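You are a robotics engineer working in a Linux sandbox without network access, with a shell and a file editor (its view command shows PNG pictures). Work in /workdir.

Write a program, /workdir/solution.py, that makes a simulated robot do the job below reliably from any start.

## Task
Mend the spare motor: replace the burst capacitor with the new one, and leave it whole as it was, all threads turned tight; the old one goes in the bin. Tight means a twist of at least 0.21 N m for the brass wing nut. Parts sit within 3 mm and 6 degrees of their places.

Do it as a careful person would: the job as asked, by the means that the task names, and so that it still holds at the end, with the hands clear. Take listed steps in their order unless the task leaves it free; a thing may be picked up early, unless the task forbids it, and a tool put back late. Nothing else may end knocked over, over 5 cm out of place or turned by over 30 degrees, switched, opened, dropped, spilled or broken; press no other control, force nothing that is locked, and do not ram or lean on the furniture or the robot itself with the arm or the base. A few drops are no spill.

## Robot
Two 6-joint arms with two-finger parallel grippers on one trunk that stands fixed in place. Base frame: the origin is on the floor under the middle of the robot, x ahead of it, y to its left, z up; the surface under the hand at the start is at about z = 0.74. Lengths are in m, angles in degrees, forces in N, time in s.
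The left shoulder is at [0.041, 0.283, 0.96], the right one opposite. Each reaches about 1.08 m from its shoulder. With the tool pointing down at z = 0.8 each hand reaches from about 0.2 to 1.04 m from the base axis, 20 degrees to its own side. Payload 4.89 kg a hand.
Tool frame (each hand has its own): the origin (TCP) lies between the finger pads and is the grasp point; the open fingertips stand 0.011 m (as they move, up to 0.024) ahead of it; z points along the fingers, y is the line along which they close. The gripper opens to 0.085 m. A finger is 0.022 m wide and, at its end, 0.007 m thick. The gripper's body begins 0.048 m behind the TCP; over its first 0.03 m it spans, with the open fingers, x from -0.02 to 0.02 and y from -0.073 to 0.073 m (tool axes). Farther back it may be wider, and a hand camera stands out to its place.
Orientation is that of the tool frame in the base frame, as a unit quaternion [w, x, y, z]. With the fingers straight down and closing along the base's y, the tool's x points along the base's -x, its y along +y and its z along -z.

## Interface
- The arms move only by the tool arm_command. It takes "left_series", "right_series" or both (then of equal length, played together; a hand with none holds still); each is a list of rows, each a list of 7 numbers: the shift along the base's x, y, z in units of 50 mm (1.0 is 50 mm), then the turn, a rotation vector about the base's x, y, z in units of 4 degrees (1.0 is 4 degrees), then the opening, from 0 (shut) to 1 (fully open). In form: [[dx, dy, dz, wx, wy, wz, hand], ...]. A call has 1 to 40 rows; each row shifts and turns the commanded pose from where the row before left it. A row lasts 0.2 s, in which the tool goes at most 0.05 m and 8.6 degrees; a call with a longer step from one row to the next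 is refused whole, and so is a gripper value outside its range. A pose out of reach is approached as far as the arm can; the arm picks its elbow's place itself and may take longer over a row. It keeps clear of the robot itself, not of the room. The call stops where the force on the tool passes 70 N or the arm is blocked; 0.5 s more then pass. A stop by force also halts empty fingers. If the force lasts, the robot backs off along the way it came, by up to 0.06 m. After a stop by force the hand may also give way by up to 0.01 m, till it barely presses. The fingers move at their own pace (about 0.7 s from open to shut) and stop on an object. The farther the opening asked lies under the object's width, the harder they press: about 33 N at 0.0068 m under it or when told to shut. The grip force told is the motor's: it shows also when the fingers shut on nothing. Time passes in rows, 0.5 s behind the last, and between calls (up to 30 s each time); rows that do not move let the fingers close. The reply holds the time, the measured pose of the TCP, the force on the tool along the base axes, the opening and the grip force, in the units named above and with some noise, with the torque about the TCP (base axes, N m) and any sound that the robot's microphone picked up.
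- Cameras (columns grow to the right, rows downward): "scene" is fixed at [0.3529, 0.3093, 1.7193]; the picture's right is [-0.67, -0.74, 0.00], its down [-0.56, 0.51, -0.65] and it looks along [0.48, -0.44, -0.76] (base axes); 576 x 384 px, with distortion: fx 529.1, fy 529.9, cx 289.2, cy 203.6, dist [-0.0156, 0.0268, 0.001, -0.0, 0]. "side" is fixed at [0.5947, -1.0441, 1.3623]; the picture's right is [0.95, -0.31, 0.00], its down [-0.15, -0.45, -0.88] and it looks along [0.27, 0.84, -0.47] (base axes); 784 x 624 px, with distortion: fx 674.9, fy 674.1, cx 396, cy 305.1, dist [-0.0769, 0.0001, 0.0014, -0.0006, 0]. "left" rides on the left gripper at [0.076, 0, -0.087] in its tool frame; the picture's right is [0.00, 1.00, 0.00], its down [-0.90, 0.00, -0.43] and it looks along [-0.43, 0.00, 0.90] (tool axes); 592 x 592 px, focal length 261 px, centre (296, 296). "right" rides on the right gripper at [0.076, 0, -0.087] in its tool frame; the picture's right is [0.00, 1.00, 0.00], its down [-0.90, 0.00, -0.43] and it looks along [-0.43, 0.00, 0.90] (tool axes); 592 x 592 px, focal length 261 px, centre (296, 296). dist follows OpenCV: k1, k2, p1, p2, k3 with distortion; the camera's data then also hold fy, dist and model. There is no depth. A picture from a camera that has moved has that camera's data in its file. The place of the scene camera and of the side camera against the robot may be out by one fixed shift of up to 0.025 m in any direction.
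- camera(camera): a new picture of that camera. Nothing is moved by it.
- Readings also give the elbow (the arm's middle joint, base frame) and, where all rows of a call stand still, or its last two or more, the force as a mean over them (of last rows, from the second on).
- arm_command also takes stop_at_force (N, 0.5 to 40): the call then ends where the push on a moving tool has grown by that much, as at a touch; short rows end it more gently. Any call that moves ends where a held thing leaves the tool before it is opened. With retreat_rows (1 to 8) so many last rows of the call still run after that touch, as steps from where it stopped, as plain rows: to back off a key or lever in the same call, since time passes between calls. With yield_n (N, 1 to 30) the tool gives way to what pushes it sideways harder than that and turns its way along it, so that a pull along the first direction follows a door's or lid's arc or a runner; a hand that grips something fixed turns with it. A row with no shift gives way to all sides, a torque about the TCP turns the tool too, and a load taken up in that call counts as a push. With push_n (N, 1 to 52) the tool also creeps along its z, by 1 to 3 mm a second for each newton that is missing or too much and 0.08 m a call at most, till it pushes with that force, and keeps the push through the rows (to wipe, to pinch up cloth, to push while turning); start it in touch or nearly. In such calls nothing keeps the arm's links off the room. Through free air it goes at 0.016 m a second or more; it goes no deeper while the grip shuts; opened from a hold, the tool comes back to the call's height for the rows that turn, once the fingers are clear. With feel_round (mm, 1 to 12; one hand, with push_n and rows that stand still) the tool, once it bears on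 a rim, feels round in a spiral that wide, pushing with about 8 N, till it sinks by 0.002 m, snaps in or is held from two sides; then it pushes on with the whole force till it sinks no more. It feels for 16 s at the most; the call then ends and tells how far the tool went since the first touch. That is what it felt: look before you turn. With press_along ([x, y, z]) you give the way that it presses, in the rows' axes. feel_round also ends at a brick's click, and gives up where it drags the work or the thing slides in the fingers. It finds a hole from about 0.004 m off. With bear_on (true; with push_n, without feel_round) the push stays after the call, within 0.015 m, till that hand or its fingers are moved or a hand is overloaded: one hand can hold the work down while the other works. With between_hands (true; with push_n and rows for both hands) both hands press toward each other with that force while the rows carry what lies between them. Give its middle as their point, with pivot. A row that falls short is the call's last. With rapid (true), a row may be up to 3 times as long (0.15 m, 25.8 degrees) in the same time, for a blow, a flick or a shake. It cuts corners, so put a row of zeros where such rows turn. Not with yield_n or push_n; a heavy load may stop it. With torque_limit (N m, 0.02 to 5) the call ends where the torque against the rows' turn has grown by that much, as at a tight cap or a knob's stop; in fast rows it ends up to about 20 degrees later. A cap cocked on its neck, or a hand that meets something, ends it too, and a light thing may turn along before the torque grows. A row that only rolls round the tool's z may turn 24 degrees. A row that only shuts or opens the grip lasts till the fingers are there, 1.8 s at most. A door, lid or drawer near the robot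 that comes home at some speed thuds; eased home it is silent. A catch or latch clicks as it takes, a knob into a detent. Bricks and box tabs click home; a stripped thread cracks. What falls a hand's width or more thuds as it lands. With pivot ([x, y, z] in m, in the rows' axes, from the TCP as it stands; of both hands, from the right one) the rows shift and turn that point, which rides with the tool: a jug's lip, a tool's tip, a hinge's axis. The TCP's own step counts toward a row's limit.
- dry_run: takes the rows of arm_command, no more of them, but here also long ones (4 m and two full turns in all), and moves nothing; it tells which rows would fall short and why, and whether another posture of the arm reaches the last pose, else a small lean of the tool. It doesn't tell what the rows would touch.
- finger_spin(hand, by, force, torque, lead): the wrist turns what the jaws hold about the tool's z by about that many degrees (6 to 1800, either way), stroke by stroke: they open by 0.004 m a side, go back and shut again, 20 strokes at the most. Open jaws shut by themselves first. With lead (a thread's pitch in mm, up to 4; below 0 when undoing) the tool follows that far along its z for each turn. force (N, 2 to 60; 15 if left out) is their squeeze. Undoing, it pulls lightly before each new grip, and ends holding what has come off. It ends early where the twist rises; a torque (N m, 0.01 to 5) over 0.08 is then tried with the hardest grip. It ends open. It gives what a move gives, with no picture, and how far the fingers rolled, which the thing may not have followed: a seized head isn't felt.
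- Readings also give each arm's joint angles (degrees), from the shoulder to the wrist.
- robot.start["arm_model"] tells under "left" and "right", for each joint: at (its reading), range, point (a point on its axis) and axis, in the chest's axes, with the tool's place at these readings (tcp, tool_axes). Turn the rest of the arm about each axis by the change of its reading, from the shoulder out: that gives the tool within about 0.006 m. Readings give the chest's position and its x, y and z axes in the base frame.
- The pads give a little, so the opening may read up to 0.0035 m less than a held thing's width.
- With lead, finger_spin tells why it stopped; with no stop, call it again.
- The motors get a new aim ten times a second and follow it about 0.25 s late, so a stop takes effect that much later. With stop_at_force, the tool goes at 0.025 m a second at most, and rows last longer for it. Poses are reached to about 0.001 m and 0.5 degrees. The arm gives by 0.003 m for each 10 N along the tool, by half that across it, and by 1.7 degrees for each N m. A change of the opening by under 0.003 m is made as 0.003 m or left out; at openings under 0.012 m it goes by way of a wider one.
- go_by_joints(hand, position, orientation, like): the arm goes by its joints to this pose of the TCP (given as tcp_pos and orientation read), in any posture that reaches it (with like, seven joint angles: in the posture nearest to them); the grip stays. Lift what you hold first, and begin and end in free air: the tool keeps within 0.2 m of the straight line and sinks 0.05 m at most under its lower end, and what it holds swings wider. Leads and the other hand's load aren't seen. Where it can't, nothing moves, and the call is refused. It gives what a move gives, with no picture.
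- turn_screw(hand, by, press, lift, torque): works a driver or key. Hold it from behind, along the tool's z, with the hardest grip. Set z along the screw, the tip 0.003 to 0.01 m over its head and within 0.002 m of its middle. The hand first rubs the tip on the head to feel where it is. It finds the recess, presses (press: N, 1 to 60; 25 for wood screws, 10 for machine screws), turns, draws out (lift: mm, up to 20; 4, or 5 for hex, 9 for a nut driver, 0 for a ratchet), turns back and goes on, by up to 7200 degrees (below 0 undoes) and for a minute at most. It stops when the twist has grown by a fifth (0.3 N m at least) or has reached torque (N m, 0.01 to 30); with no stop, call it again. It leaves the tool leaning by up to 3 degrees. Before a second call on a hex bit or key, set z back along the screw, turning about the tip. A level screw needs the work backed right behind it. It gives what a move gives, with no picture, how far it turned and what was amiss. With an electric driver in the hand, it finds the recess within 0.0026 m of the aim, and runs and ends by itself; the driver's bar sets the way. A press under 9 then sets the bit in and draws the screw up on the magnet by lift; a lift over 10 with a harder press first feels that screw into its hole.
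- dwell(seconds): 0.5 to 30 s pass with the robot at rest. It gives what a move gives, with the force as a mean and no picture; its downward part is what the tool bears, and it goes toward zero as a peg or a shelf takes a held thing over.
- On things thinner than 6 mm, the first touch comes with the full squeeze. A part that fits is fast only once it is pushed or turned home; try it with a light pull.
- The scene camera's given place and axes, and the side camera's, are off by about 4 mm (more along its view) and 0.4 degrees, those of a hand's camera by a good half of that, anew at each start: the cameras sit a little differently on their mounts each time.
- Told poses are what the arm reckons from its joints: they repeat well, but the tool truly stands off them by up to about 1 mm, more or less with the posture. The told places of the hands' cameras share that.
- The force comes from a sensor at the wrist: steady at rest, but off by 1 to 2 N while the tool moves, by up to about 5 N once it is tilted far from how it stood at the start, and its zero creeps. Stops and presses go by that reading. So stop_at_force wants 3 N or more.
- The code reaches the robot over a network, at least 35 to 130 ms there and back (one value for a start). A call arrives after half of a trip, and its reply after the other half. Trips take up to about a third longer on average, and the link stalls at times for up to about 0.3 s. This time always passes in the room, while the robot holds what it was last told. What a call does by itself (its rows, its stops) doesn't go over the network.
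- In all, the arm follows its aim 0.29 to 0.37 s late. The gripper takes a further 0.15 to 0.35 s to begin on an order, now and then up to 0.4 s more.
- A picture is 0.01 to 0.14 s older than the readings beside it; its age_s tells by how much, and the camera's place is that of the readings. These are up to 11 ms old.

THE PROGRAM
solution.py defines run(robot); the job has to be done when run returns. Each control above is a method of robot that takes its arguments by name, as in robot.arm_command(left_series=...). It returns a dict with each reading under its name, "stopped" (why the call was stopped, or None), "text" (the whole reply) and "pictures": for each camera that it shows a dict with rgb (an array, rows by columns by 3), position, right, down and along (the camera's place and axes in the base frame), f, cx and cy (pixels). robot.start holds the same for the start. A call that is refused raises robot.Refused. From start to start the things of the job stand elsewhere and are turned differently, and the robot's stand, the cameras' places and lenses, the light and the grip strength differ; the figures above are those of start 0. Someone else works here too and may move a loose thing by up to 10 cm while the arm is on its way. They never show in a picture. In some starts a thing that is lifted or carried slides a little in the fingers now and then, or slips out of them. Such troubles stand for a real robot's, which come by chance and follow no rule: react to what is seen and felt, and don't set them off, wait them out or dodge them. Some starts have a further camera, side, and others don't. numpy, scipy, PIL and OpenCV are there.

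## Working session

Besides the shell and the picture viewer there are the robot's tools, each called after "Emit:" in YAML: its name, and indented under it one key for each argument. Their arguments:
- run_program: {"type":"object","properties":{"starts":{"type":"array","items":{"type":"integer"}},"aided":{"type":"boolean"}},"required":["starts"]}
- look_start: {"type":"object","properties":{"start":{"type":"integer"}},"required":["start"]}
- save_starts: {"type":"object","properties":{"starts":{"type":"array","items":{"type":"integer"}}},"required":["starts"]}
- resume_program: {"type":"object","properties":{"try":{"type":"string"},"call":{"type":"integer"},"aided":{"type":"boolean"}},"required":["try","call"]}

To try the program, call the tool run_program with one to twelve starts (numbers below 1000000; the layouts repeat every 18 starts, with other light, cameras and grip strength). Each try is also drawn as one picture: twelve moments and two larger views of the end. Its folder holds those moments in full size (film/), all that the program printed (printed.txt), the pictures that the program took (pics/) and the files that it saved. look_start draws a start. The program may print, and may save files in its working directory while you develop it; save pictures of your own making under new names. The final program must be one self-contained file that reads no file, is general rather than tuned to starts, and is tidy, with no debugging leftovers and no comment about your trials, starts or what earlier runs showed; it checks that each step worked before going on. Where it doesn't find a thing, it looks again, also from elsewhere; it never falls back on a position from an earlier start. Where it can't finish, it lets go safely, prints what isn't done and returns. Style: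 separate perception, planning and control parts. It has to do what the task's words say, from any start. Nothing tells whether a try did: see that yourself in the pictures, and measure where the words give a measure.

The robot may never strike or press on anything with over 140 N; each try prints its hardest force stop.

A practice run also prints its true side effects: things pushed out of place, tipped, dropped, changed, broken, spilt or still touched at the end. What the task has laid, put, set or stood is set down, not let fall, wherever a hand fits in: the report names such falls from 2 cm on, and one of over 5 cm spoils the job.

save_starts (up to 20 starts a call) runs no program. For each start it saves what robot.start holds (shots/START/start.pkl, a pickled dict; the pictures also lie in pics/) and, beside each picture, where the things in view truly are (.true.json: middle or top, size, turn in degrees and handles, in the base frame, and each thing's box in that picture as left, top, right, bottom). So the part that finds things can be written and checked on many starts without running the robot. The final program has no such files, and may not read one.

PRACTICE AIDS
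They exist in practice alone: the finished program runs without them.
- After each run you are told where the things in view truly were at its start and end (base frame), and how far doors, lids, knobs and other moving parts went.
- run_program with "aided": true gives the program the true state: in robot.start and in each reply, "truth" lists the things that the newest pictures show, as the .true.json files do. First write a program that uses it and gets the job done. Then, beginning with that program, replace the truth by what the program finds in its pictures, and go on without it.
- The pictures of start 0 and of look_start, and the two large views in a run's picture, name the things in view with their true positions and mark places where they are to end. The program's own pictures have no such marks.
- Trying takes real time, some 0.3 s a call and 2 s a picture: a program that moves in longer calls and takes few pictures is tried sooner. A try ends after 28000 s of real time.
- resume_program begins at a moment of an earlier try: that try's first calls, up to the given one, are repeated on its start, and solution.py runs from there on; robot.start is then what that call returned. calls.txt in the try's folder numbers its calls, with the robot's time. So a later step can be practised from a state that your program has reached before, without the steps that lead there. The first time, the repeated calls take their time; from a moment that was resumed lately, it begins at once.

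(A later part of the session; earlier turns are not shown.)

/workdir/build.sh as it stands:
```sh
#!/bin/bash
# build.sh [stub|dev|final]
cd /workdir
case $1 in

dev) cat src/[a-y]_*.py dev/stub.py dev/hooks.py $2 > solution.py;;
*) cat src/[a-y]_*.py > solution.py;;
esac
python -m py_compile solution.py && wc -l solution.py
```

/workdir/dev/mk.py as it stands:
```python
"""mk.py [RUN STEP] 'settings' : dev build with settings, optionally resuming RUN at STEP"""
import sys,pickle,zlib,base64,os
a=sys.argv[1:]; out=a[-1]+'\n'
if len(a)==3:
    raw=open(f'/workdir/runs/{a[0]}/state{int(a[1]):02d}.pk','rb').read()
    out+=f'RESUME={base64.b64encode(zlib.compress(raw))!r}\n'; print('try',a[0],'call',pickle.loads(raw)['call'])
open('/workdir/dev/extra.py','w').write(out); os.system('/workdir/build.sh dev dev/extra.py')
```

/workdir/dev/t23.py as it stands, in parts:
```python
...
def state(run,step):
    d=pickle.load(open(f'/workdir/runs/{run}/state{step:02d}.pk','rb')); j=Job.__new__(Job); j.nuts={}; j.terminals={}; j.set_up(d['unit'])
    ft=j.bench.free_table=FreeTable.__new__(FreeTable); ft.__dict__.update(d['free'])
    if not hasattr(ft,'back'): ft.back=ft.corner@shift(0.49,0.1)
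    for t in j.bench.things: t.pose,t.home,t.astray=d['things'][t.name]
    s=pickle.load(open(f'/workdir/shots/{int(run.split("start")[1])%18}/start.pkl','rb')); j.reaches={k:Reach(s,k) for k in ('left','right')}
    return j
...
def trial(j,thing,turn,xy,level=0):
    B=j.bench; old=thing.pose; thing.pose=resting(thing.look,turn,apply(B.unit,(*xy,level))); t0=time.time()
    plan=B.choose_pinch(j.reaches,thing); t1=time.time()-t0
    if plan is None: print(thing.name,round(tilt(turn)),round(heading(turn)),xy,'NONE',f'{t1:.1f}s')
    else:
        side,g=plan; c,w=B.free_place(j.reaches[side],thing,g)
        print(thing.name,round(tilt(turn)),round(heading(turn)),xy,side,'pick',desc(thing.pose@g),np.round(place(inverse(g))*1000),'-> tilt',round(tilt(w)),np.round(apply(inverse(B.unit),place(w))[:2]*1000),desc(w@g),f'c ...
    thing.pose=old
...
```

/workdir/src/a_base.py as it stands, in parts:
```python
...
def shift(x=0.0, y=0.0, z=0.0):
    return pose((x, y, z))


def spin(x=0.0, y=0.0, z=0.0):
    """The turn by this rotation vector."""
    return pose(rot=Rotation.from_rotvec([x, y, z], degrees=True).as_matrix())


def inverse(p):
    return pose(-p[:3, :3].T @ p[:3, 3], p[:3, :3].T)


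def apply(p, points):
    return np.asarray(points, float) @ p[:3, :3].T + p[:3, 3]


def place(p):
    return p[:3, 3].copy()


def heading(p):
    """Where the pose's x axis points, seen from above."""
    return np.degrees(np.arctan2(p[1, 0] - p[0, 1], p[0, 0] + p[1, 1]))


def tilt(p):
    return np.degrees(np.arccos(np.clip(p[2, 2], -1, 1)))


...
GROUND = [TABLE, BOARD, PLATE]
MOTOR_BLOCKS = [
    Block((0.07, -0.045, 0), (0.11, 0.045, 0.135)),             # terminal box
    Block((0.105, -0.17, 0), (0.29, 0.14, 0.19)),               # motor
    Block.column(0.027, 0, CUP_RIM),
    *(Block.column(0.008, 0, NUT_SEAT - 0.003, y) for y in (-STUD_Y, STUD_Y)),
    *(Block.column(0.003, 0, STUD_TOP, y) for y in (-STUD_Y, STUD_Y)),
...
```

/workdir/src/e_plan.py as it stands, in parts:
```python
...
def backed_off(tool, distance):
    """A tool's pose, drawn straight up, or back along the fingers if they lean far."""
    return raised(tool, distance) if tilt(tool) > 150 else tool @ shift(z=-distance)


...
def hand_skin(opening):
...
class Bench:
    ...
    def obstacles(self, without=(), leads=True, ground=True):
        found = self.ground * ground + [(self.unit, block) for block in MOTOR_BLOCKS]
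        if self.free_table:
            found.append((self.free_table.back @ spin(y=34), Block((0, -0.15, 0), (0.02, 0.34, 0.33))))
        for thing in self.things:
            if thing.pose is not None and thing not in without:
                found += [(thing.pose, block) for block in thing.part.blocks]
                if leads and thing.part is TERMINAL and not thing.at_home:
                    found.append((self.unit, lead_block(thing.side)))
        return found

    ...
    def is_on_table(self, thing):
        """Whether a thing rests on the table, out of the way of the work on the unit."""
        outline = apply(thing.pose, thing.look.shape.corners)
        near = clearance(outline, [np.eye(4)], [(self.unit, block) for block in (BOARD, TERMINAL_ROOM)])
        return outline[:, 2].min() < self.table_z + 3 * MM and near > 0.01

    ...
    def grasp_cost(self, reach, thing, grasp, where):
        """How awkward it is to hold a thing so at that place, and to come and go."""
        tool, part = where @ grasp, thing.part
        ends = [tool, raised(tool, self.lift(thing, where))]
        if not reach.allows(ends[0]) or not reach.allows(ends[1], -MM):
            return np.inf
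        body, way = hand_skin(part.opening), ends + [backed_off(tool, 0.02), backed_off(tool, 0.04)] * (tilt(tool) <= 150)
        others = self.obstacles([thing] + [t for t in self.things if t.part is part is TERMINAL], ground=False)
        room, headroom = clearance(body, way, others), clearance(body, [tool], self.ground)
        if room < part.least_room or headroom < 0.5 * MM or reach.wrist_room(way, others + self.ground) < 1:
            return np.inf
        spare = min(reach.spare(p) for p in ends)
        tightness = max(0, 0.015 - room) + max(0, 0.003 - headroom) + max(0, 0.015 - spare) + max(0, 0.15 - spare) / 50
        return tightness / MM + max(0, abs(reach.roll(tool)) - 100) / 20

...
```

```bash
cd /workdir && cat src/h_job.py; cat dev/stub.py dev/hooks.py dev/data.py
```

```text
# ======================================================================================
# Control: the job
# ======================================================================================

TIGHTENING_TWIST = 0.36     # N m; the nuts need 0.21
ATTEMPTS = 6


class Job(Worker):
    def __init__(self, robot):
        super().__init__(robot)
        self.nuts, self.terminals = {}, {}
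        self.hood = self.old = self.new = self.bin = None

    def steps(self):
        """What is to be done, in order, as (description, action) pairs."""
        return [("find the motor", self.find_motor),
                ("find the new capacitor and the bin", self.survey),
                ("take off the right wing nut", lambda: self.remove_nut(self.nuts["right"])),
                ("take off the left wing nut", lambda: self.remove_nut(self.nuts["left"])),
                ("take off the hood", self.remove_hood),
                ("pull the right terminal", lambda: self.unplug(self.terminals["right"])),
                ("pull the left terminal", lambda: self.unplug(self.terminals["left"])),
                ("put the burst capacitor in the bin", self.scrap_old),
                ("seat the new capacitor", self.seat_new),
                ("push on the right terminal", lambda: self.plug(self.terminals["right"])),
                ("push on the left terminal", lambda: self.plug(self.terminals["left"])),
                ("put the hood back", self.fit_hood),
                ("tighten the right wing nut", lambda: self.fit_nut(self.nuts["right"])),
                ("tighten the left wing nut", lambda: self.fit_nut(self.nuts["left"])),
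                ("check that both wing nuts stay tight", self.go_round)]

    # ---- taking stock ----

    def find_motor(self):
        self.bench, views = None, []
        for side in self.hands:
            self.use(side)
            self.calibrate()
        for x, y in ((0.75, 0.12), (0.7, 0.35), (0.55, 0.15)):
            for side in (-1, 1):
                views += self.views_of((x, side * y, TABLE_HEIGHT + NUT_SEAT), 0.42, [0], 18)
            unit = find_unit(views)
            if unit is not None:
                break
        else:
            raise Trouble("the motor is not to be seen")
        self.set_up(unit)
        views = self.views_of(apply(self.hood.pose, (0, 0, 0.04)), 0.2, (60, -60, 0))
        hood = adjusted(self.hood, views, 8 * MM, 4, rise=8 * MM)
        if hood is None:
            raise Trouble("the hood does not show clearly")
        self.set_up(raised(hood, -HOOD_SEAT))

    def set_up(self, unit):
        """Model the bench with the unit at this pose and all its parts fitted."""
        for name, side, look in (("right", -1, GREEN_TERMINAL_LOOK), ("left", 1, BLACK_TERMINAL_LOOK)):
            self.nuts[name] = Thing(f"{name} wing nut", NUT, NUT_LOOK, unit @ shift(0, side * STUD_Y, NUT_SEAT), side)
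            self.terminals[name] = Thing(f"{name} terminal", TERMINAL, look, unit @ shift(0, side * TAB_Y, TERMINAL_SEAT), side)
        self.hood = Thing("hood", HOOD, HOOD_LOOK, unit @ shift(z=HOOD_SEAT))
        self.old = Thing("burst capacitor", CAPACITOR, OLD_CAPACITOR_LOOK, unit @ shift(z=CAPACITOR_SEAT))
        self.new = Thing("new capacitor", CAPACITOR, NEW_CAPACITOR_LOOK)
        self.new.home = self.old.home
        self.bin = Thing("bin", BIN, BIN_LOOK)
        self.bench = Bench(unit, [*self.nuts.values(), *self.terminals.values(), self.hood, self.old, self.new, self.bin])

    def survey(self):
        views = self.overview()
        self.bench.free_table = FreeTable(views, self.bench.unit)
        for thing in (self.bin, self.new):
            thing.pose = find(thing, views, self.bench, place(self.bench.unit), (0.3, 0.55))
            self.examine(thing)

    # ---- the wing nuts ----

    def regrip_nut(self, foot, back):
        """Open, turn the wrist back, and grip the nut again, whose foot is at that point."""
        hand, grasp = self.hand, next(NUT.grasps())[1]
        hand.load = Load(hand.load.thing, shift(z=hand.load.grip[2, 3]) @ FINGERS_DOWN)
        hand.play([NUT.opening, *hand.rolled(back)])
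        hand.aim, hand.load = hand.pose, Load(hand.load.thing, inverse(grasp))
        hand.play([upright(foot, lean_and_yaw(hand.aim)[1]) @ grasp, None, 0.0], 1)
        if not hand.holds(NUT):
            raise Trouble(f"the jaws missed the {hand.load.thing.name}")

    def unscrew(self):
        """Undo the held nut by half turns until it comes free."""
        hand, nut = self.hand, self.hand.load.thing
        foot = place(nut.pose)
        for stroke in range(30):
            before = place(nut.pose)
            angle = 180 if stroke else max(90 - hand.reach.roll(hand.pose), 5)
            hand.play(hand.rolled(angle, pitch=THREAD_PITCH), 1)
            foot[2] += angle / 360 * THREAD_PITCH
            if stroke in (1, 2):
                foot[:2] = (before + place(nut.pose))[:2] / 2
                nut.home = pose((*foot[:2], nut.home[2, 3]), nut.home[:3, :3])
            if foot[2] - nut.home[2, 3] > 3.5 * MM and hand.comes_free():
                return
            self.regrip_nut(foot, -180)
        raise Trouble(f"the {nut.name} does not come off")

    def run_down(self):
        """Turn the held nut down its stud by half turns until it bears on the hood."""
        hand, nut = self.hand, self.hand.load.thing
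        foot = place(nut.pose)
        for stroke in range(30):
            before = place(nut.pose)
            angle = -180 if stroke else min(-80 - hand.reach.roll(hand.pose), -5)
            push = {"push_n": 5} if stroke < 2 else {}
            if hand.play(hand.rolled(angle, 15, THREAD_PITCH), 1, torque_limit=0.12, **push):
                break
            if stroke < 2 and angle < -170:
                foot[:2] = (before + place(nut.pose))[:2] / 2
            if stroke == 3 and hand.comes_free():
                self.lift()
                raise Trouble(f"the {nut.name} does not take its thread")
            foot[2] = (foot[2] + angle / 360 * THREAD_PITCH + nut.pose[2, 3]) / 2
            self.regrip_nut(foot, 180)
        if nut.height > 4 * MM:
            raise Trouble(f"the {nut.name} does not run down")

    def tighten(self):
        """Turn the held nut in small steps until it is tight; tells False if it runs freely instead."""
        hand, twists = self.hand, [0.0]
        while len(twists) < 15 or (len(twists) < 80 and max(twists[-15:]) > 0.12):
            if hand.reach.roll(hand.pose) < -160:
                self.regrip_nut(place(hand.load.thing.pose), 180)
            hand.play(hand.rolled(-3 if twists[-1] < 0.25 else -1.5), 3)
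            twists.append(hand.twist)
            if np.mean(twists[-2:]) >= TIGHTENING_TWIST:
                return True
        return False

    def remove_nut(self, nut):
        self.examine(nut)
        if nut.at_home:
            self.take(nut, [(0, nut.pose)])
            self.unscrew()
            self.lift()
            self.park()
        elif not self.bench.is_on_table(nut):
            self.move_aside(nut)

    def fit_nut(self, nut):
        goals = [(abs(yaw) / 90, nut.home @ spin(z=yaw)) for yaw in range(-120, 121, 30)]
        self.make_ready(nut, goals)
        if nut.has_entered:
            self.take(nut, [(0, nut.pose)])
        else:
            self.take(nut, goals)
            hand, grip = self.hand, self.hand.load.grip
            yaw = hand.reach.bearing(tool_down(place(nut.home))) + 100
            self.insert(nut.home @ spin(z=yaw - lean_and_yaw(hand.tool_for(nut.home))[1]), 4)
            if has_slid(grip, hand.load) or not hand.holds(NUT):
                raise Trouble(f"the {nut.name} slid in the fingers")
            hand.press(5)
            self.run_down()
        for _ in range(3):
            if self.tighten():
                self.let_go()
                return self.check_seated(nut)
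            self.run_down()
        raise Trouble(f"the {nut.name} does not get tight")

    def go_round(self):
        """Tightening one nut eases the other, so go over them in turn until one hardly gives."""
        for nut in 3 * list(self.nuts.values()):
            before = heading(nut.pose)
            self.fit_nut(nut)
            if abs(wrap(heading(nut.pose) - before, 180)) < 8:
                return
        raise Trouble("the wing nuts do not stay tight")

    # ---- the hood ----

    def remove_hood(self):
        hood = self.hood
        self.examine(hood)
        if hood.at_home:
            self.take(hood, [(0, hood.pose)])
            if hood.is_seated:
                hood.home = upright((*place(hood.pose)[:2], hood.home[2, 3]), heading(hood.pose))
            self.lift()
            self.park()
        elif not self.bench.is_on_table(hood):
            self.move_aside(hood)

    def fit_hood(self):
        hood = self.hood
        self.make_ready(hood, [(0, hood.home)])
        if not hood.is_seated:
            self.insert(self.take(hood, [(0, hood.home)]), 6)
            self.let_go()
            self.check_seated(hood)

    # ---- the terminals ----

    def unplug(self, terminal):
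        places = self.bench.board_places(terminal)
        if terminal.astray or not terminal.at_home:
            self.make_ready(terminal, places)
        if min(gap(terminal.pose, where)[0] for _, where in places) < 0.02:
            return
        if self.bench.choose_grasp(self.reaches, terminal, places) is None:
            self.examine(self.new)
            self.move_aside(self.new)
        where = self.take(terminal, places)
        self.lift()
        self.set_down(where)

    def plug(self, terminal):
        terminal.home = self.new.pose @ shift(0, terminal.side * TAB_Y, TERMINAL_SEAT - CAPACITOR_SEAT)
        if terminal.astray or not terminal.at_home:
            self.make_ready(terminal, [(0, terminal.home)])
        self.insert(self.take(terminal, [(0, terminal.home)]), 4)
        self.hand.heard.clear()
        for force in (20, 30, 40, 50):
            self.hand.press(force)
            if "snap" in self.hand.heard:
                return self.let_go()
        raise Trouble(f"the {terminal.name} did not snap home")

    # ---- the capacitors ----

    def scrap_old(self):
        old, bench = self.old, self.bench
        self.examine(self.bin)
        if old.astray or not old.at_home:
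            self.examine(old)
        if bench.in_bin(old.pose):
            return
        if not old.at_home:
            self.make_ready(old, bin_places(self.bin.pose))
        where = self.take(old, bin_places(self.bin.pose))
        self.lift()
        view = self.bring(where, bench.lift(old, where))
        seen = find(self.bin, [view], bench, place(self.bin.pose), (0.12, 0.12))
        if seen is None:
            raise Trouble("the bin is not where it was")
        self.bin.pose = seen
        where = bench.choose_goal(self.hand.reach, old, inverse(self.hand.load.grip), bin_places(seen))[1]
        if where is None:
            raise Trouble("the bin is out of this hand's reach")
        self.set_down(where)
        self.examine(old)
        if not bench.in_bin(old.pose):
            raise Trouble("the burst capacitor is not in the bin")

    def find_key(self):
        """Measure which way the new capacitor's key points."""
        new, views = self.new, []
        for yaws in ((-110, 0, 110), (140, 55, -55)):
            views += self.views_of(apply(new.pose, middle_of(new.look)), 0.22, yaws, 0)
            where = adjusted(new, views, 3 * MM, 0)
            if where is None:
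                raise Trouble("the new capacitor is not where it was")
            where, sureness = turned_to_key(views, where)
            new.pose = fit_edges(new.look.shape, views, where, (MM, MM, 0, 0, 0, 3))[0]
            if sureness > 0.7:
                break

    def seat_new(self):
        new = self.new
        self.make_ready(new, [(0, new.home)])
        if not new.is_seated:
            if not new.at_home:
                self.find_key()
            self.insert(self.take(new, [(0, new.home)]), 8, (0, 0, 4, -4, 8, -8))
            self.let_go()
            self.check_seated(new)


def attempt(job, action, troubles):
    """Try an action a few times, clearing up in between. Returns the last trouble if it never works."""
    last = None
    for _ in range(ATTEMPTS):
        try:
            if last:
                job.recover()
            action()
            return None
        except troubles as trouble:
            last = trouble
    return last


def run(robot):
    job, troubles = Job(robot), (Trouble, robot.Refused)
    steps = job.steps()
    for number, (_, action) in enumerate(steps):
        trouble = attempt(job, action, troubles)
        if trouble:
            print(f"Stopped because {trouble}. Not done: {'; '.join(text for text, _ in steps[number:])}.")
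            attempt(job, job.recover, troubles)
            break
    attempt(job, job.leave, troubles)

# ---- truth stubs ----
TN={NUT:'wing nut',HOOD:'hood',BIN:'scrap tray'}
def tname(thing):
    if thing.part is TERMINAL: return ('green' if thing.side<0 else 'black')+' push-on'
    return TN.get(thing.part,thing.name)
def tpose(t):
    n=t['name']
    if 'tray' in n: return upright(np.array(t['top'])-(0,0,BIN_FLOOR),t['yaw'])
    c=np.array(t['centre']); h=t['size'][2]
    if 'nut' in n: return upright(c-(0,0,h/2),t['yaw'])
    p=upright(c-(0,0,h/2),t['yaw']+90)
    return p@shift(x=0.002) if 'capacitor' in n else p
def truth_of(thing,views,near=None):
    near=thing.pose if near is None else near
    for v in views[::-1]:
        c=[tpose(t) for t in v.truth if tname(thing) in t['name'] and 'leaflet' not in t['name']]
        if c:
            p=min(c,key=lambda p:0 if near is None else gap(p,near)[0])
            if thing.part is NUT and near is not None and abs(wrap(heading(p)-heading(near)))>90: p=p@spin(z=180)
            return p

# ---- development hooks ----
import pickle,sys,traceback,time as _time
np.set_printoptions(suppress=True,linewidth=220)
_LOG=open('log.txt','w'); _N=[0]; _JOB=[None]
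def log(*a): print(*a,file=_LOG,flush=True)
def _v(p): return None if p is None else f"{np.round(place(p)*1000,1)} y{heading(p):.1f} t{tilt(p):.0f}"
def _who():
    f=sys._getframe(2); names=[]; thing=None
    while f:
        n=f.f_code.co_name
        if n not in ('<lambda>','run','play','move','go','<module>','_command','<listcomp>','_play','f') and 'self' in f.f_locals and isinstance(f.f_locals['self'],(Worker,Hand)): names.append(n)
        t=f.f_locals.get('thing') or f.f_locals.get('nut') or f.f_locals.get('terminal') or f.f_locals.get('new')
        if thing is None and isinstance(t,Thing): thing=t
        f=f.f_back
    return names[::-1],thing
_cmd0=Hand._command
def _cmd(self,steps,**o):
    n=len(self.heard); r=_cmd0(self,steps,**o); R=self.reading; s=self.side; l,y=lean_and_yaw(self.pose)
    h=f"h={((self.pose@self.load.grip)[2,3]-self.load.thing.home[2,3])*1000:.1f}" if self.load else ''
    log(f"{R['time']:.0f} {s[0]} {'>'.join(_who()[0])} p={np.round(place(self.pose)*1000,1)} e={np.round((place(self.pose)-place(self.aim))*1000,1)} yaw={y:.1f} lean={np.round(l[:2],1)} F={R[s+'_wrist_force']} Mz={self.twist} w={self.width*1000:.1f} {h}",self.heard[n:] or '',(r or '').split('hand): ')[-1][:60])
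    return r
Hand._command=_cmd
_look0=Hand.look
class _Tap:
    def __init__(s,robot): s.robot=robot
    def camera(s,**k): s.reply=s.robot.camera(**k); return s.reply
def _look(self):
    robot=self.robot; self.robot=tap=_Tap(robot)
    try: v=_look0(self)
    finally: self.robot=robot
    v.truth=tap.reply.get('truth') or []
    names,thing=_who(); thing=self.load.thing if self.load else thing; B=_JOB[0].bench
    names=[n for n in names if n!='views_of']
    _N[0]+=1; v.name=name=f"{_N[0]:03d}_{self.side[0]}_{'-'.join(names[:1]+names[1:][-1:])}"
    cv2.imwrite('v'+name+'.png',v.rgb[:,:,::-1])
    pickle.dump(dict(f=v.focal,tool=v.tool,opening=v.opening,side=self.side,truth=v.truth,names=names,time=self.reading['time'],mount=self.mount,
        thing=thing and thing.name,guess=thing and thing.pose,grip=self.load and self.load.grip,
        known={t.name:t.pose for t in B.things} if B else None,homes={t.name:t.home for t in B.things} if B else None,astray=thing and thing.astray,unit=B and B.unit),open('v'+name+'.pkl','wb'))
    log('  LOOK',name,thing and thing.name,[(t.get('centre',t.get('top')),t.get('yaw'),t.get('tilt')) for t in v.truth if thing and tname(thing) in t['name'] and 'leaflet' not in t['name']] or '')
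    return v
Hand.look=_look
_init0=Job.__init__
def _init(self,robot): _JOB[0]=self; _init0(self,robot)
Job.__init__=_init
_tinit=Trouble.__init__
def _trouble(self,*a): log('  TROUBLE',*a); print('  trouble:',str(a[0])[:110],round(max(h.reading['time'] for h in _JOB[0].hands.values()))); _tinit(self,*a)
Trouble.__init__=_trouble
_S=[]
def _wrap(name,show):
    f=globals()[name]
    def g(*a,**k):
        t0=_time.process_time(); r=f(*a,**k); show(r,_time.process_time()-t0,*a,**k); return r
    globals()[name]=g
def _err(thing,views,r):
    p=r is not None and truth_of(thing,views,r)
    if p is None or p is False: return ''
    d=apply(r,middle_of(thing.look))-apply(p,middle_of(thing.look))
    return f"ERR {np.round(d*1000,1)} {wrap(heading(r)-heading(p),thing.look.period):.1f}"
def _scores(): s=[round(float(x),2) for x in _S]; _S.clear(); return s
_wrap('search',lambda r,t,*a,**k:_S.append(r[1]))
_wrap('find',lambda r,t,thing,views,b,c,sp:log('  find',thing.name,sp,_v(r),_scores()[:14],f'{t:.1f}s',_err(thing,views,r)))
_wrap('adjusted',lambda r,t,thing,views,*a,**k:log('  adjusted',thing.name,_v(r),_scores(),f'{t:.1f}s',_err(thing,views,r)))
_wrap('held',lambda r,t,load,view:log('  held',load.thing.name,np.round((place(r)-place(load.grip))*1000,1),round(gap(r,load.grip)[1],1),_scores(),f'{t:.1f}s',_err(load.thing,[view],view.tool@r)))
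_wrap('find_unit',lambda r,t,views:log('  unit',_v(r),_scores(),f'{t:.1f}s'))
_wrap('find_mount',lambda r,t,view:log('  mount',r is not None and np.round(place(r)*1000,1)))
_wrap('turned_to_key',lambda r,t,*a:log('  key',_v(r[0]),round(r[1],2)))
_attempt0=attempt
def attempt(job,action,troubles):
    try: r=_attempt0(job,action,troubles)
    except Exception: log(traceback.format_exc()); raise
    return r

# ---- state saving, resuming and practice drops ----
RESUME=None; DROPS={}; SEED=0; LAST=99; _CALLS=[0]; _STEP=[0]; _DROPPED={}
class _Count:
    def __init__(s,robot): s._r=robot; s.start=robot.start; s.Refused=robot.Refused
    def __getattr__(s,n):
        f=getattr(s._r,n)
        def g(**k):
            r=f(**k); _CALLS[0]+=1; return r
        return g
_steps0=Job.steps
def _steps(self):
    first=0
    if RESUME:
        import base64,zlib
        d=pickle.loads(zlib.decompress(base64.b64decode(RESUME))); first=d['step']; _CALLS[0]=d['call']
        self.set_up(d['unit']); ft=self.bench.free_table=FreeTable.__new__(FreeTable); ft.__dict__.update(d['free'])
        for t in self.bench.things: t.pose,t.home,t.astray=d['things'][t.name]
        for s,h in self.hands.items(): h.mount=d['mounts'][s]; h.opening=d['openings'][s]
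        self.hand=self.hands[d['side']]
    def saving(k,text,action):
        def f():
            if _STEP[0]!=k:
                _STEP[0]=k; log('STEP',k,text,'call',_CALLS[0])
                if k>1: pickle.dump(dict(step=k,call=_CALLS[0],unit=self.bench.unit,free=self.bench.free_table.__dict__,things={t.name:(t.pose,t.home,t.astray) for t in self.bench.things},
                    mounts={s:h.mount for s,h in self.hands.items()},openings={s:h.opening for s,h in self.hands.items()},side=self.hand.side),open(f'state{k:02d}.pk','wb'))
            action()
        return text,f
    return [saving(k,*s) for k,s in enumerate(_steps0(self))][first:LAST+1]
Job.steps=_steps
_run0=run; _RNG=[None]; _PLAN=[None]
def run(robot):
    _RNG[0]=np.random.default_rng([SEED,int(abs(sum(robot.start['right_tcp_pos']))*1e4),int(robot.start['pictures']['left']['rgb'].sum()%99991) if 'left' in robot.start.get('pictures',{}) else 0])
    _run0(_Count(robot))
_play0=Hand.play
def _play(self,steps,rest=0,**o):
    steps=list(steps); names=_who()[0]; k=_STEP[0]
    if self.load and not o and 'bring' in names and 'creep' not in names and 'recover' not in names and len(steps)>3 and _DROPPED.get(k,0)<DROPS.get(k,0) and self.load.thing.name in STEP_THING.get(k,self.load.thing.name) and 'stand_up' not in names:
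        _DROPPED[k]=_DROPPED.get(k,0)+1; n=int((FRACS.pop(0) if FRACS else _RNG[0].random())*len(steps))
        w=self.width+0.008; _play0(self,steps[:n]+[w,None,None,None,None]); log('  DROP',self.load.thing.name,_v(self.pose@self.load.grip),f'row {n}/{len(steps)}','unit frame',np.round(apply(inverse(_JOB[0].bench.unit),place(self.pose@self.load.grip))*1000))
        print('  drop',self.load.thing.name,np.round(apply(inverse(_JOB[0].bench.unit),place(self.pose@self.load.grip))*1000))
        return _play0(self,[0.0],1)
    return _play0(self,steps,rest,**o)
STEP_THING={5:'right terminal',6:'left terminal'}; FRACS=[]
Hand.play=_play
exec(open('/workdir/dev/common.py').read())
exec(open('/workdir/dev/stub.py').read())
def runs(pat): return sorted(r for r in glob.glob(f'/workdir/runs/{pat}_start*') if glob.glob(r+'/v001*.pkl'))
RUNS=runs('01[5-7]')
def raw(f,mount=CAMERA_MOUNT):
    d=pickle.load(open(f,'rb')); im=cv2.imread(f[:-3]+'png')[:,:,::-1]
    v=View(dict(rgb=im,f=d['f'],cx=296,cy=296),d['tool'],mount,d['opening'])
    v.truth=d['truth']; v.d=d; v.name=f.split('/')[-2]+'/'+f.split('/')[-1][:-4]; return v
_M={}
def mounts(run):
    c=run+'/mounts.pkl'
    if run not in _M:
        if not os.path.exists(c):
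            m={}
            for f in sorted(glob.glob(run+'/v00[12]*.pkl')):
                v=raw(f); m[v.d['side']]=find_mount(v)
            pickle.dump(m,open(c,'wb'))
        _M[run]=pickle.load(open(c,'rb'))
    return _M[run]
def load(f):
    d=pickle.load(open(f,'rb')); return raw(f,d['mount'] if 'homes' in d else mounts(os.path.dirname(f))[d['side']])
def files(run,pat,thing=None):
    fs=sorted(glob.glob(run+'/v'+pat+'.pkl'))
    return [f for f in fs if thing is None or thing in (pickle.load(open(f,'rb'))['thing'] or '')]
def true(v,name,near=None):
    c=[t for t in v.truth if name in t['name'] and 'leaflet' not in t['name'] and 'lead' not in t['name']]
    if not c: return None
    t=min(c,key=lambda t:0 if near is None else gap(tpose(t),near)[0]); v.t=t
    return tpose(t)
def job_of(v):
    j=Job.__new__(Job); j.nuts={}; j.terminals={}; j.set_up(v.d['unit'])
    for t in j.bench.things:
        t.pose=v.d['known'][t.name]
        if 'homes' in v.d: t.home=v.d['homes'][t.name]
    j.by={t.name:t for t in j.bench.things}; j.thing=j.by.get(v.d['thing'])
    if j.thing: j.thing.astray=bool(v.d.get('astray'))
    return j
```

```bash
cd /workdir && cat dev/ed.py dev/common.py && python - <<'E'
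exec(open('dev/ed.py').read())
import re
p='/workdir/src/e_plan.py'; s=open(p).read()
s=s.replace("""        body, way = hand_skin(part.opening), ends + [backed_off(tool, 0.02), backed_off(tool, 0.04)] * (tilt(tool) <= 150)
""","""        body, way = hand_skin(part.opening), list(ends)
        if tilt(tool) <= 150:
            way += [backed_off(tool, 0.02), backed_off(tool, 0.04)]
""")
s=s.replace("""        found = self.ground * ground + [(self.unit, block) for block in MOTOR_BLOCKS]
""","""        found = [(self.unit, block) for block in MOTOR_BLOCKS + (GROUND if ground else [])]
""")
open(p,'w').write(s)
p='/workdir/dev/hooks.py'; s=open(p).read()
s=s.replace("'stand_up' not in names","'move_aside' not in names")
s=s.replace("ft.__dict__.update(d['free'])\n","ft.__dict__.update(d['free'])\n        if not hasattr(ft,'back'): ft.back=ft.corner@shift(0.49,0.1)\n")
open(p,'w').write(s)
E
timeout 550 python dev/t23.py
```

```text
def edit(p,*pairs):
    p='/workdir/src/'+p; s=open(p).read()
    for a,b in pairs:
        assert s.count(a)==1,(p,a,s.count(a))
        s=s.replace(a,b)
    open(p,'w').write(s)
def cut(p,a,b,new):
    p='/workdir/src/'+p; s=open(p).read(); i=s.index(a); j=s.index(b,i) if b else len(s); open(p,'w').write(s[:i]+new+s[j:])
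import sys,pickle,glob,os,json,time
for _f in sorted(glob.glob('/workdir/src/[a-y]_*.py')): exec(compile(open(_f).read(),_f,'exec'))
np.set_printoptions(suppress=True,precision=2,linewidth=200)
def cam_pose(p): return pose(p['position'],np.array([p['right'],p['down'],p['along']]).T)
def draw(view,model,where,S=4,pad=15,masked=True,gamma=0.75,col=(0,255,255),extra=()):
    e=model.edges_from(apply(inverse(where),view.eye)); px,n=edge_pixels(view,e,where)
    ok=view.shows(px)>0.9 if masked else np.ones(len(px),bool)
    inb=((px>0)&(px<view.size)).all(1)
    if not inb.any(): return np.zeros((50,50,3),np.uint8)
    lo=np.maximum(px[inb].min(0)-pad,0).astype(int); hi=np.minimum(px[inb].max(0)+pad,view.size).astype(int)
    im=(255*(view.rgb[lo[1]:hi[1],lo[0]:hi[0],::-1]/255.)**gamma).astype(np.uint8)
    im=cv2.resize(im,None,fx=S,fy=S,interpolation=cv2.INTER_CUBIC)
    for p,o in zip(px,ok):
        q=(p-lo+0.5)*S
        cv2.circle(im,(int(q[0]),int(q[1])),1 if S>2.5 else 0,col if o else (255,0,255),-1)
    return im
def sheet(ims,cols,out,cell=None,labels=None):
    if cell:
        ims=[cv2.resize(i,None,fx=min(cell[0]/i.shape[1],cell[1]/i.shape[0]),fy=min(cell[0]/i.shape[1],cell[1]/i.shape[0]),interpolation=cv2.INTER_AREA) for i in ims]
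    h=max(i.shape[0] for i in ims); w=max(i.shape[1] for i in ims); rows=(len(ims)+cols-1)//cols
    M=np.zeros((rows*h,cols*w,3),np.uint8)
    for k,i in enumerate(ims):
        M[k//cols*h:k//cols*h+i.shape[0],k%cols*w:k%cols*w+i.shape[1]]=i
        if labels: cv2.putText(M,str(labels[k]),(k%cols*w+3,k//cols*h+12),0,0.42,(255,255,0),1)
    cv2.imwrite('/workdir/v/'+out+'.png',M)
def vec(p): return np.r_[p[:3,3]*1000,Rotation.from_matrix(p[:3,:3]).as_rotvec(degrees=True)]
right wing nut 90 0 (-0.11, -0.08) right pick lean 30 yaw -90 [ 6.  0. 26.] -> tilt 20 [-113.  -60.] lean 40 yaw 0 c=18 1.8s
right wing nut 117 0 (-0.11, -0.08) right pick lean 0 yaw -90 [20.  0. 14.] -> tilt 90 [-119.  -60.] lean 27 yaw 0 c=71 4.6s
right wing nut 90 20 (-0.11, -0.08) right pick lean 30 yaw -90 [ 6.  0. 26.] -> tilt 20 [-113.  -60.] lean 40 yaw 0 c=18 2.0s
right wing nut 90 130 (-0.11, -0.08) right pick lean 20 yaw 40 [ 7.  0. 23.] -> tilt 25 [-114.  -60.] lean 45 yaw 0 c=21 1.5s
right wing nut 117 130 (-0.11, -0.08) right pick lean 0 yaw 40 [17.  0. 14.] -> tilt 90 [-119.  -60.] lean 27 yaw 0 c=71 1.8s
right wing nut 90 150 (-0.11, -0.08) right pick lean 20 yaw 40 [ 7.  0. 23.] -> tilt 25 [-114.  -60.] lean 45 yaw -0 c=21 1.6s
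hood 133 0 (-0.05, -0.28) right pick lean 0 yaw 0 [ -3. -72.   8.] -> tilt 90 [ -39. -289.] lean 43 yaw 45 c=87 5.8s
hood 90 0 (-0.05, -0.28) right pick lean 20 yaw 0 [55.  0. 31.] -> tilt 5 [-113. -264.] lean 65 yaw 0 c=26 5.0s
hood 90 0 (-0.05, -0.28) right pick lean 30 yaw -90 [51.  0. 44.] -> tilt 0 [-110. -264.] lean 60 yaw -90 c=29 12.1s
hood 133 50 (-0.05, -0.28) right pick lean 60 yaw -130 [56.  0. 35.] -> tilt 5 [-113. -264.] lean 68 yaw 0 c=39 9.1s
hood 90 50 (-0.05, -0.28) right pick lean 30 yaw 50 [51.  0. 44.] -> tilt 0 [-110. -264.] lean 60 yaw 0 c=23 5.1s
hood 90 50 (-0.05, -0.28) right pick lean 30 yaw -40 [51.  0. 44.] -> tilt 0 [-110. -264.] lean 60 yaw -90 c=29 10.3s
hood 133 160 (-0.05, -0.28) right pick lean 0 yaw -20 [  3. -72.   8.] -> tilt 90 [-143.  204.] lean 43 yaw 0 c=88 5.2s
hood 90 160 (-0.05, -0.28) right pick lean 50 yaw -20 [-38.   0.  60.] -> tilt 0 [-110. -264.] lean 40 yaw 0 c=30 20.7s
hood 90 160 (-0.05, -0.28) right pick lean 30 yaw 70 [51.  0. 44.] -> tilt 0 [-110. -264.] lean 60 yaw -90 c=29 11.9s
new capacitor 90 0 (-0.12, -0.15) NONE 2.9s
new capacitor 90 100 (-0.12, -0.15) right pick lean 30 yaw 100 [56.  0. 43.] -> tilt 0 [-122.  144.] lean 60 yaw 0 c=16 3.6s
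new capacitor 90 -160 (-0.12, -0.15) NONE 4.5s
right terminal 90 54 (-0.025, -0.091) right pick lean 20 yaw 54 [-15.   0.  29.] -> tilt 90 [  13. -127.] lean 20 yaw 15 c=86 4.2s
right terminal 90 7 (-0.002, -0.043) NONE 3.3s
left terminal 90 -52 (-0.022, 0.107) left pick lean 30 yaw -52 [-13.   0.  32.] -> tilt 90 [ 28. 127.] lean 30 yaw -15 c=82 3.2s
left terminal 90 -28 (-0.019, 0.04) NONE 3.7s
```

```bash
cd /workdir && cat > dev/t24.py <<'E'
exec(open('/workdir/dev/t23.py').read().split("if __name__")[0])
j=state('020_start15',8); B=j.bench
for t in B.things: print(t.name,np.round(apply(inverse(B.unit),place(t.pose))*1000),round(heading(t.pose)),round(tilt(t.pose)),B.is_on_table(t))
print(place(B.unit),heading(B.unit))
for xy in ((-0.12,0.15),(-0.12,0.05)):
  for yaw in (0,45,100,150,200,270): trial(j,j.new,spin(z=yaw)@spin(y=90),xy)
E
python dev/t24.py
```

```text
right wing nut [-130.  -60.    0.] 0 0 True
left wing nut [-130.   60.    0.] 0 0 True
right terminal [  15. -130.   20.] 15 0 False
left terminal [ 15. 130.  20.] -15 0 False
hood [ -99. -270.    0.] 0 0 True
burst capacitor [ 19. 346.   3.] 1 0 False
new capacitor [   4. -234.   -1.] -4 0 True
bin [ 19. 346.   0.] -67 0 True
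[ 0.85 -0.05  0.74] -0.078788050711642
new capacitor 90 0 (-0.12, 0.15) left pick lean 30 yaw 0 [56.  0. 43.] -> tilt 0 [-122.  144.] lean 60 yaw 0 c=16 1.5s
new capacitor 90 45 (-0.12, 0.15) left pick lean 30 yaw 45 [56.  0. 43.] -> tilt 0 [-122.  144.] lean 60 yaw 0 c=16 1.8s
new capacitor 90 100 (-0.12, 0.15) left pick lean 50 yaw 100 [42.  0. 60.] -> tilt 0 [-122.  144.] lean 40 yaw 0 c=11 2.5s
new capacitor 90 150 (-0.12, 0.15) right pick lean 50 yaw 150 [42.  0. 60.] -> tilt 0 [-122.  144.] lean 40 yaw 0 c=11 3.3s
new capacitor 90 -160 (-0.12, 0.15) left pick lean 50 yaw -160 [42.  0. 60.] -> tilt 0 [-122.  144.] lean 40 yaw 0 c=11 3.7s
new capacitor 90 -90 (-0.12, 0.15) right pick lean 50 yaw -90 [42.  0. 60.] -> tilt 0 [-122.  144.] lean 40 yaw 0 c=11 4.1s
new capacitor 90 0 (-0.12, 0.05) left pick lean 10 yaw 0 [64.  0. 22.] -> tilt 10 [-118.  192.] lean 70 yaw 0 c=24 1.8s
new capacitor 90 45 (-0.12, 0.05) left pick lean 10 yaw 45 [64.  0. 22.] -> tilt 10 [-118.  192.] lean 70 yaw 0 c=24 2.8s
new capacitor 90 100 (-0.12, 0.05) left pick lean 30 yaw 100 [56.  0. 43.] -> tilt 0 [-122.  144.] lean 60 yaw 0 c=16 3.0s
new capacitor 90 150 (-0.12, 0.05) right pick lean 50 yaw 150 [42.  0. 60.] -> tilt 0 [-122.  144.] lean 40 yaw 0 c=11 3.6s
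new capacitor 90 -160 (-0.12, 0.05) left pick lean 30 yaw -160 [56.  0. 43.] -> tilt 0 [-122.  144.] lean 60 yaw 0 c=16 3.9s
new capacitor 90 -90 (-0.12, 0.05) right pick lean 50 yaw -90 [42.  0. 60.] -> tilt 0 [-122.  144.] lean 40 yaw 0 c=11 2.1s
```

```bash
cd /workdir && python dev/mk.py '' && ls runs | tail -12
```

```text
2047 solution.py
019_start11
019_start15
019_start5
019_start8
020_start11
020_start15
021_start15
022_start15
023_start15
024_start15
025_start15
026_start15
```

Emit:
run_program:
  starts: [2,3,4,5]
  aided: true

```text
start 2: the program ran to its end; ended at 1306 s after 536 calls; force stops 0; side effects: none; picture: runs/027_start2/film.png
truly, at the start (base frame, m): new capacitor middle [0.748, -0.175, 0.789], turned -61.0 degrees; green terminal hood middle [0.755, 0.0, 0.881], turned -90.0 degrees; brass wing nut middle [0.755, 0.056, 0.9], turned -90.0 degrees; brass wing nut middle [0.755, -0.056, 0.9], turned -90.0 degrees; burst capacitor middle [0.753, 0.0, 0.813], turned -90.0 degrees; scrap tray top [0.809, 0.324, 0.744], turned -87.0 degrees; green motor lead middle [0.81, -0.055, 0.829]
truly, at the end (base frame, m): new capacitor middle [0.753, 0.0, 0.813], turned -90.0 degrees; green terminal hood middle [0.755, -0.001, 0.881], turned -90.0 degrees; brass wing nut middle [0.755, 0.056, 0.9], turned 46.0 degrees; brass wing nut middle [0.755, -0.056, 0.9], turned 81.0 degrees; burst capacitor middle [0.818, 0.335, 0.793], turned -89.0 degrees; scrap tray top [0.809, 0.324, 0.744], turned -87.0 degrees

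start 3: the program ran to its end; ended at 1239 s after 513 calls; force stops 0; side effects: none; picture: runs/027_start3/film.png
truly, at the start (base frame, m): new capacitor middle [0.647, -0.218, 0.789], turned 30.0 degrees; green terminal hood middle [0.755, -0.15, 0.881], turned -90.0 degrees; brass wing nut middle [0.755, -0.094, 0.9], turned -90.0 degrees; brass wing nut middle [0.755, -0.206, 0.9], turned -90.0 degrees; burst capacitor middle [0.753, -0.15, 0.813], turned -90.0 degrees; scrap tray top [0.689, 0.131, 0.744], turned -62.0 degrees; bin middle [0.689, 0.131, 0.765], turned -62.0 degrees; green motor lead middle [0.81, -0.205, 0.829]; black motor lead middle [0.81, -0.095, 0.829]
truly, at the end (base frame, m): new capacitor middle [0.753, -0.15, 0.813], turned -90.0 degrees; green terminal hood middle [0.755, -0.15, 0.881], turned -90.0 degrees; black push-on terminal middle [0.755, -0.138, 0.866], turned -89.0 degrees; green push-on terminal middle [0.755, -0.162, 0.866], turned -90.0 degrees; brass wing nut middle [0.755, -0.094, 0.9], turned -103.0 degrees; brass wing nut middle [0.755, -0.206, 0.9], turned -107.0 degrees; burst capacitor middle [0.701, 0.129, 0.793], turned -91.0 degrees; scrap tray top [0.689, 0.131, 0.744], turned -62.0 degrees; green motor lead middle [0.812, -0.2, 0.824]
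  trouble: the left wing nut is not where it was 957

start 4: the program ran to its end; ended at 1329 s after 577 calls; force stops 1, the hardest at 85 N; side effects: none; picture: runs/027_start4/film.png
truly, at the start (base frame, m): new capacitor middle [0.8, -0.256, 0.789], turned -29.0 degrees; green terminal hood middle [0.755, -0.05, 0.881], turned -90.0 degrees; brass wing nut middle [0.755, 0.006, 0.9], turned -90.0 degrees; brass wing nut middle [0.755, -0.106, 0.9], turned -90.0 degrees; burst capacitor middle [0.753, -0.05, 0.813], turned -90.0 degrees; scrap tray top [0.838, 0.278, 0.744], turned -89.0 degrees; green motor lead middle [0.81, -0.105, 0.829]; black motor lead middle [0.81, 0.004, 0.829]
truly, at the end (base frame, m): new capacitor middle [0.753, -0.05, 0.813], turned -90.0 degrees; green terminal hood middle [0.755, -0.05, 0.881], turned -90.0 degrees; brass wing nut middle [0.755, 0.006, 0.9], turned 41.0 degrees; brass wing nut middle [0.755, -0.106, 0.9], turned -106.0 degrees; burst capacitor middle [0.848, 0.289, 0.793], turned -90.0 degrees; scrap tray top [0.838, 0.278, 0.744], turned -89.0 degrees
  trouble: the left terminal did not snap home 728
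  trouble: the left hand was stopped in row 7 (left hand): the force on the tool passed its limit at 85 N (the readings a 733

start 5: the program ran to its end; ended at 1268 s after 510 calls; force stops 0; side effects: none; picture: runs/027_start5/film.png
truly, at the start (base frame, m): new capacitor middle [0.866, -0.261, 0.789], turned -113.0 degrees; green terminal hood middle [0.805, 0.0, 0.881], turned -90.0 degrees; brass wing nut middle [0.805, 0.056, 0.9], turned -90.0 degrees; brass wing nut middle [0.805, -0.056, 0.9], turned -90.0 degrees; burst capacitor middle [0.803, 0.0, 0.813], turned -90.0 degrees; scrap tray top [0.937, 0.271, 0.744], turned -113.0 degrees
truly, at the end (base frame, m): new capacitor middle [0.803, 0.0, 0.813], turned -89.0 degrees; green terminal hood middle [0.805, 0.0, 0.881], turned -90.0 degrees; brass wing nut middle [0.805, 0.056, 0.9], turned 47.0 degrees; brass wing nut middle [0.805, -0.056, 0.9], turned -98.0 degrees; burst capacitor middle [0.926, 0.285, 0.793], turned -90.0 degrees; scrap tray top [0.937, 0.271, 0.744], turned -113.0 degrees
```

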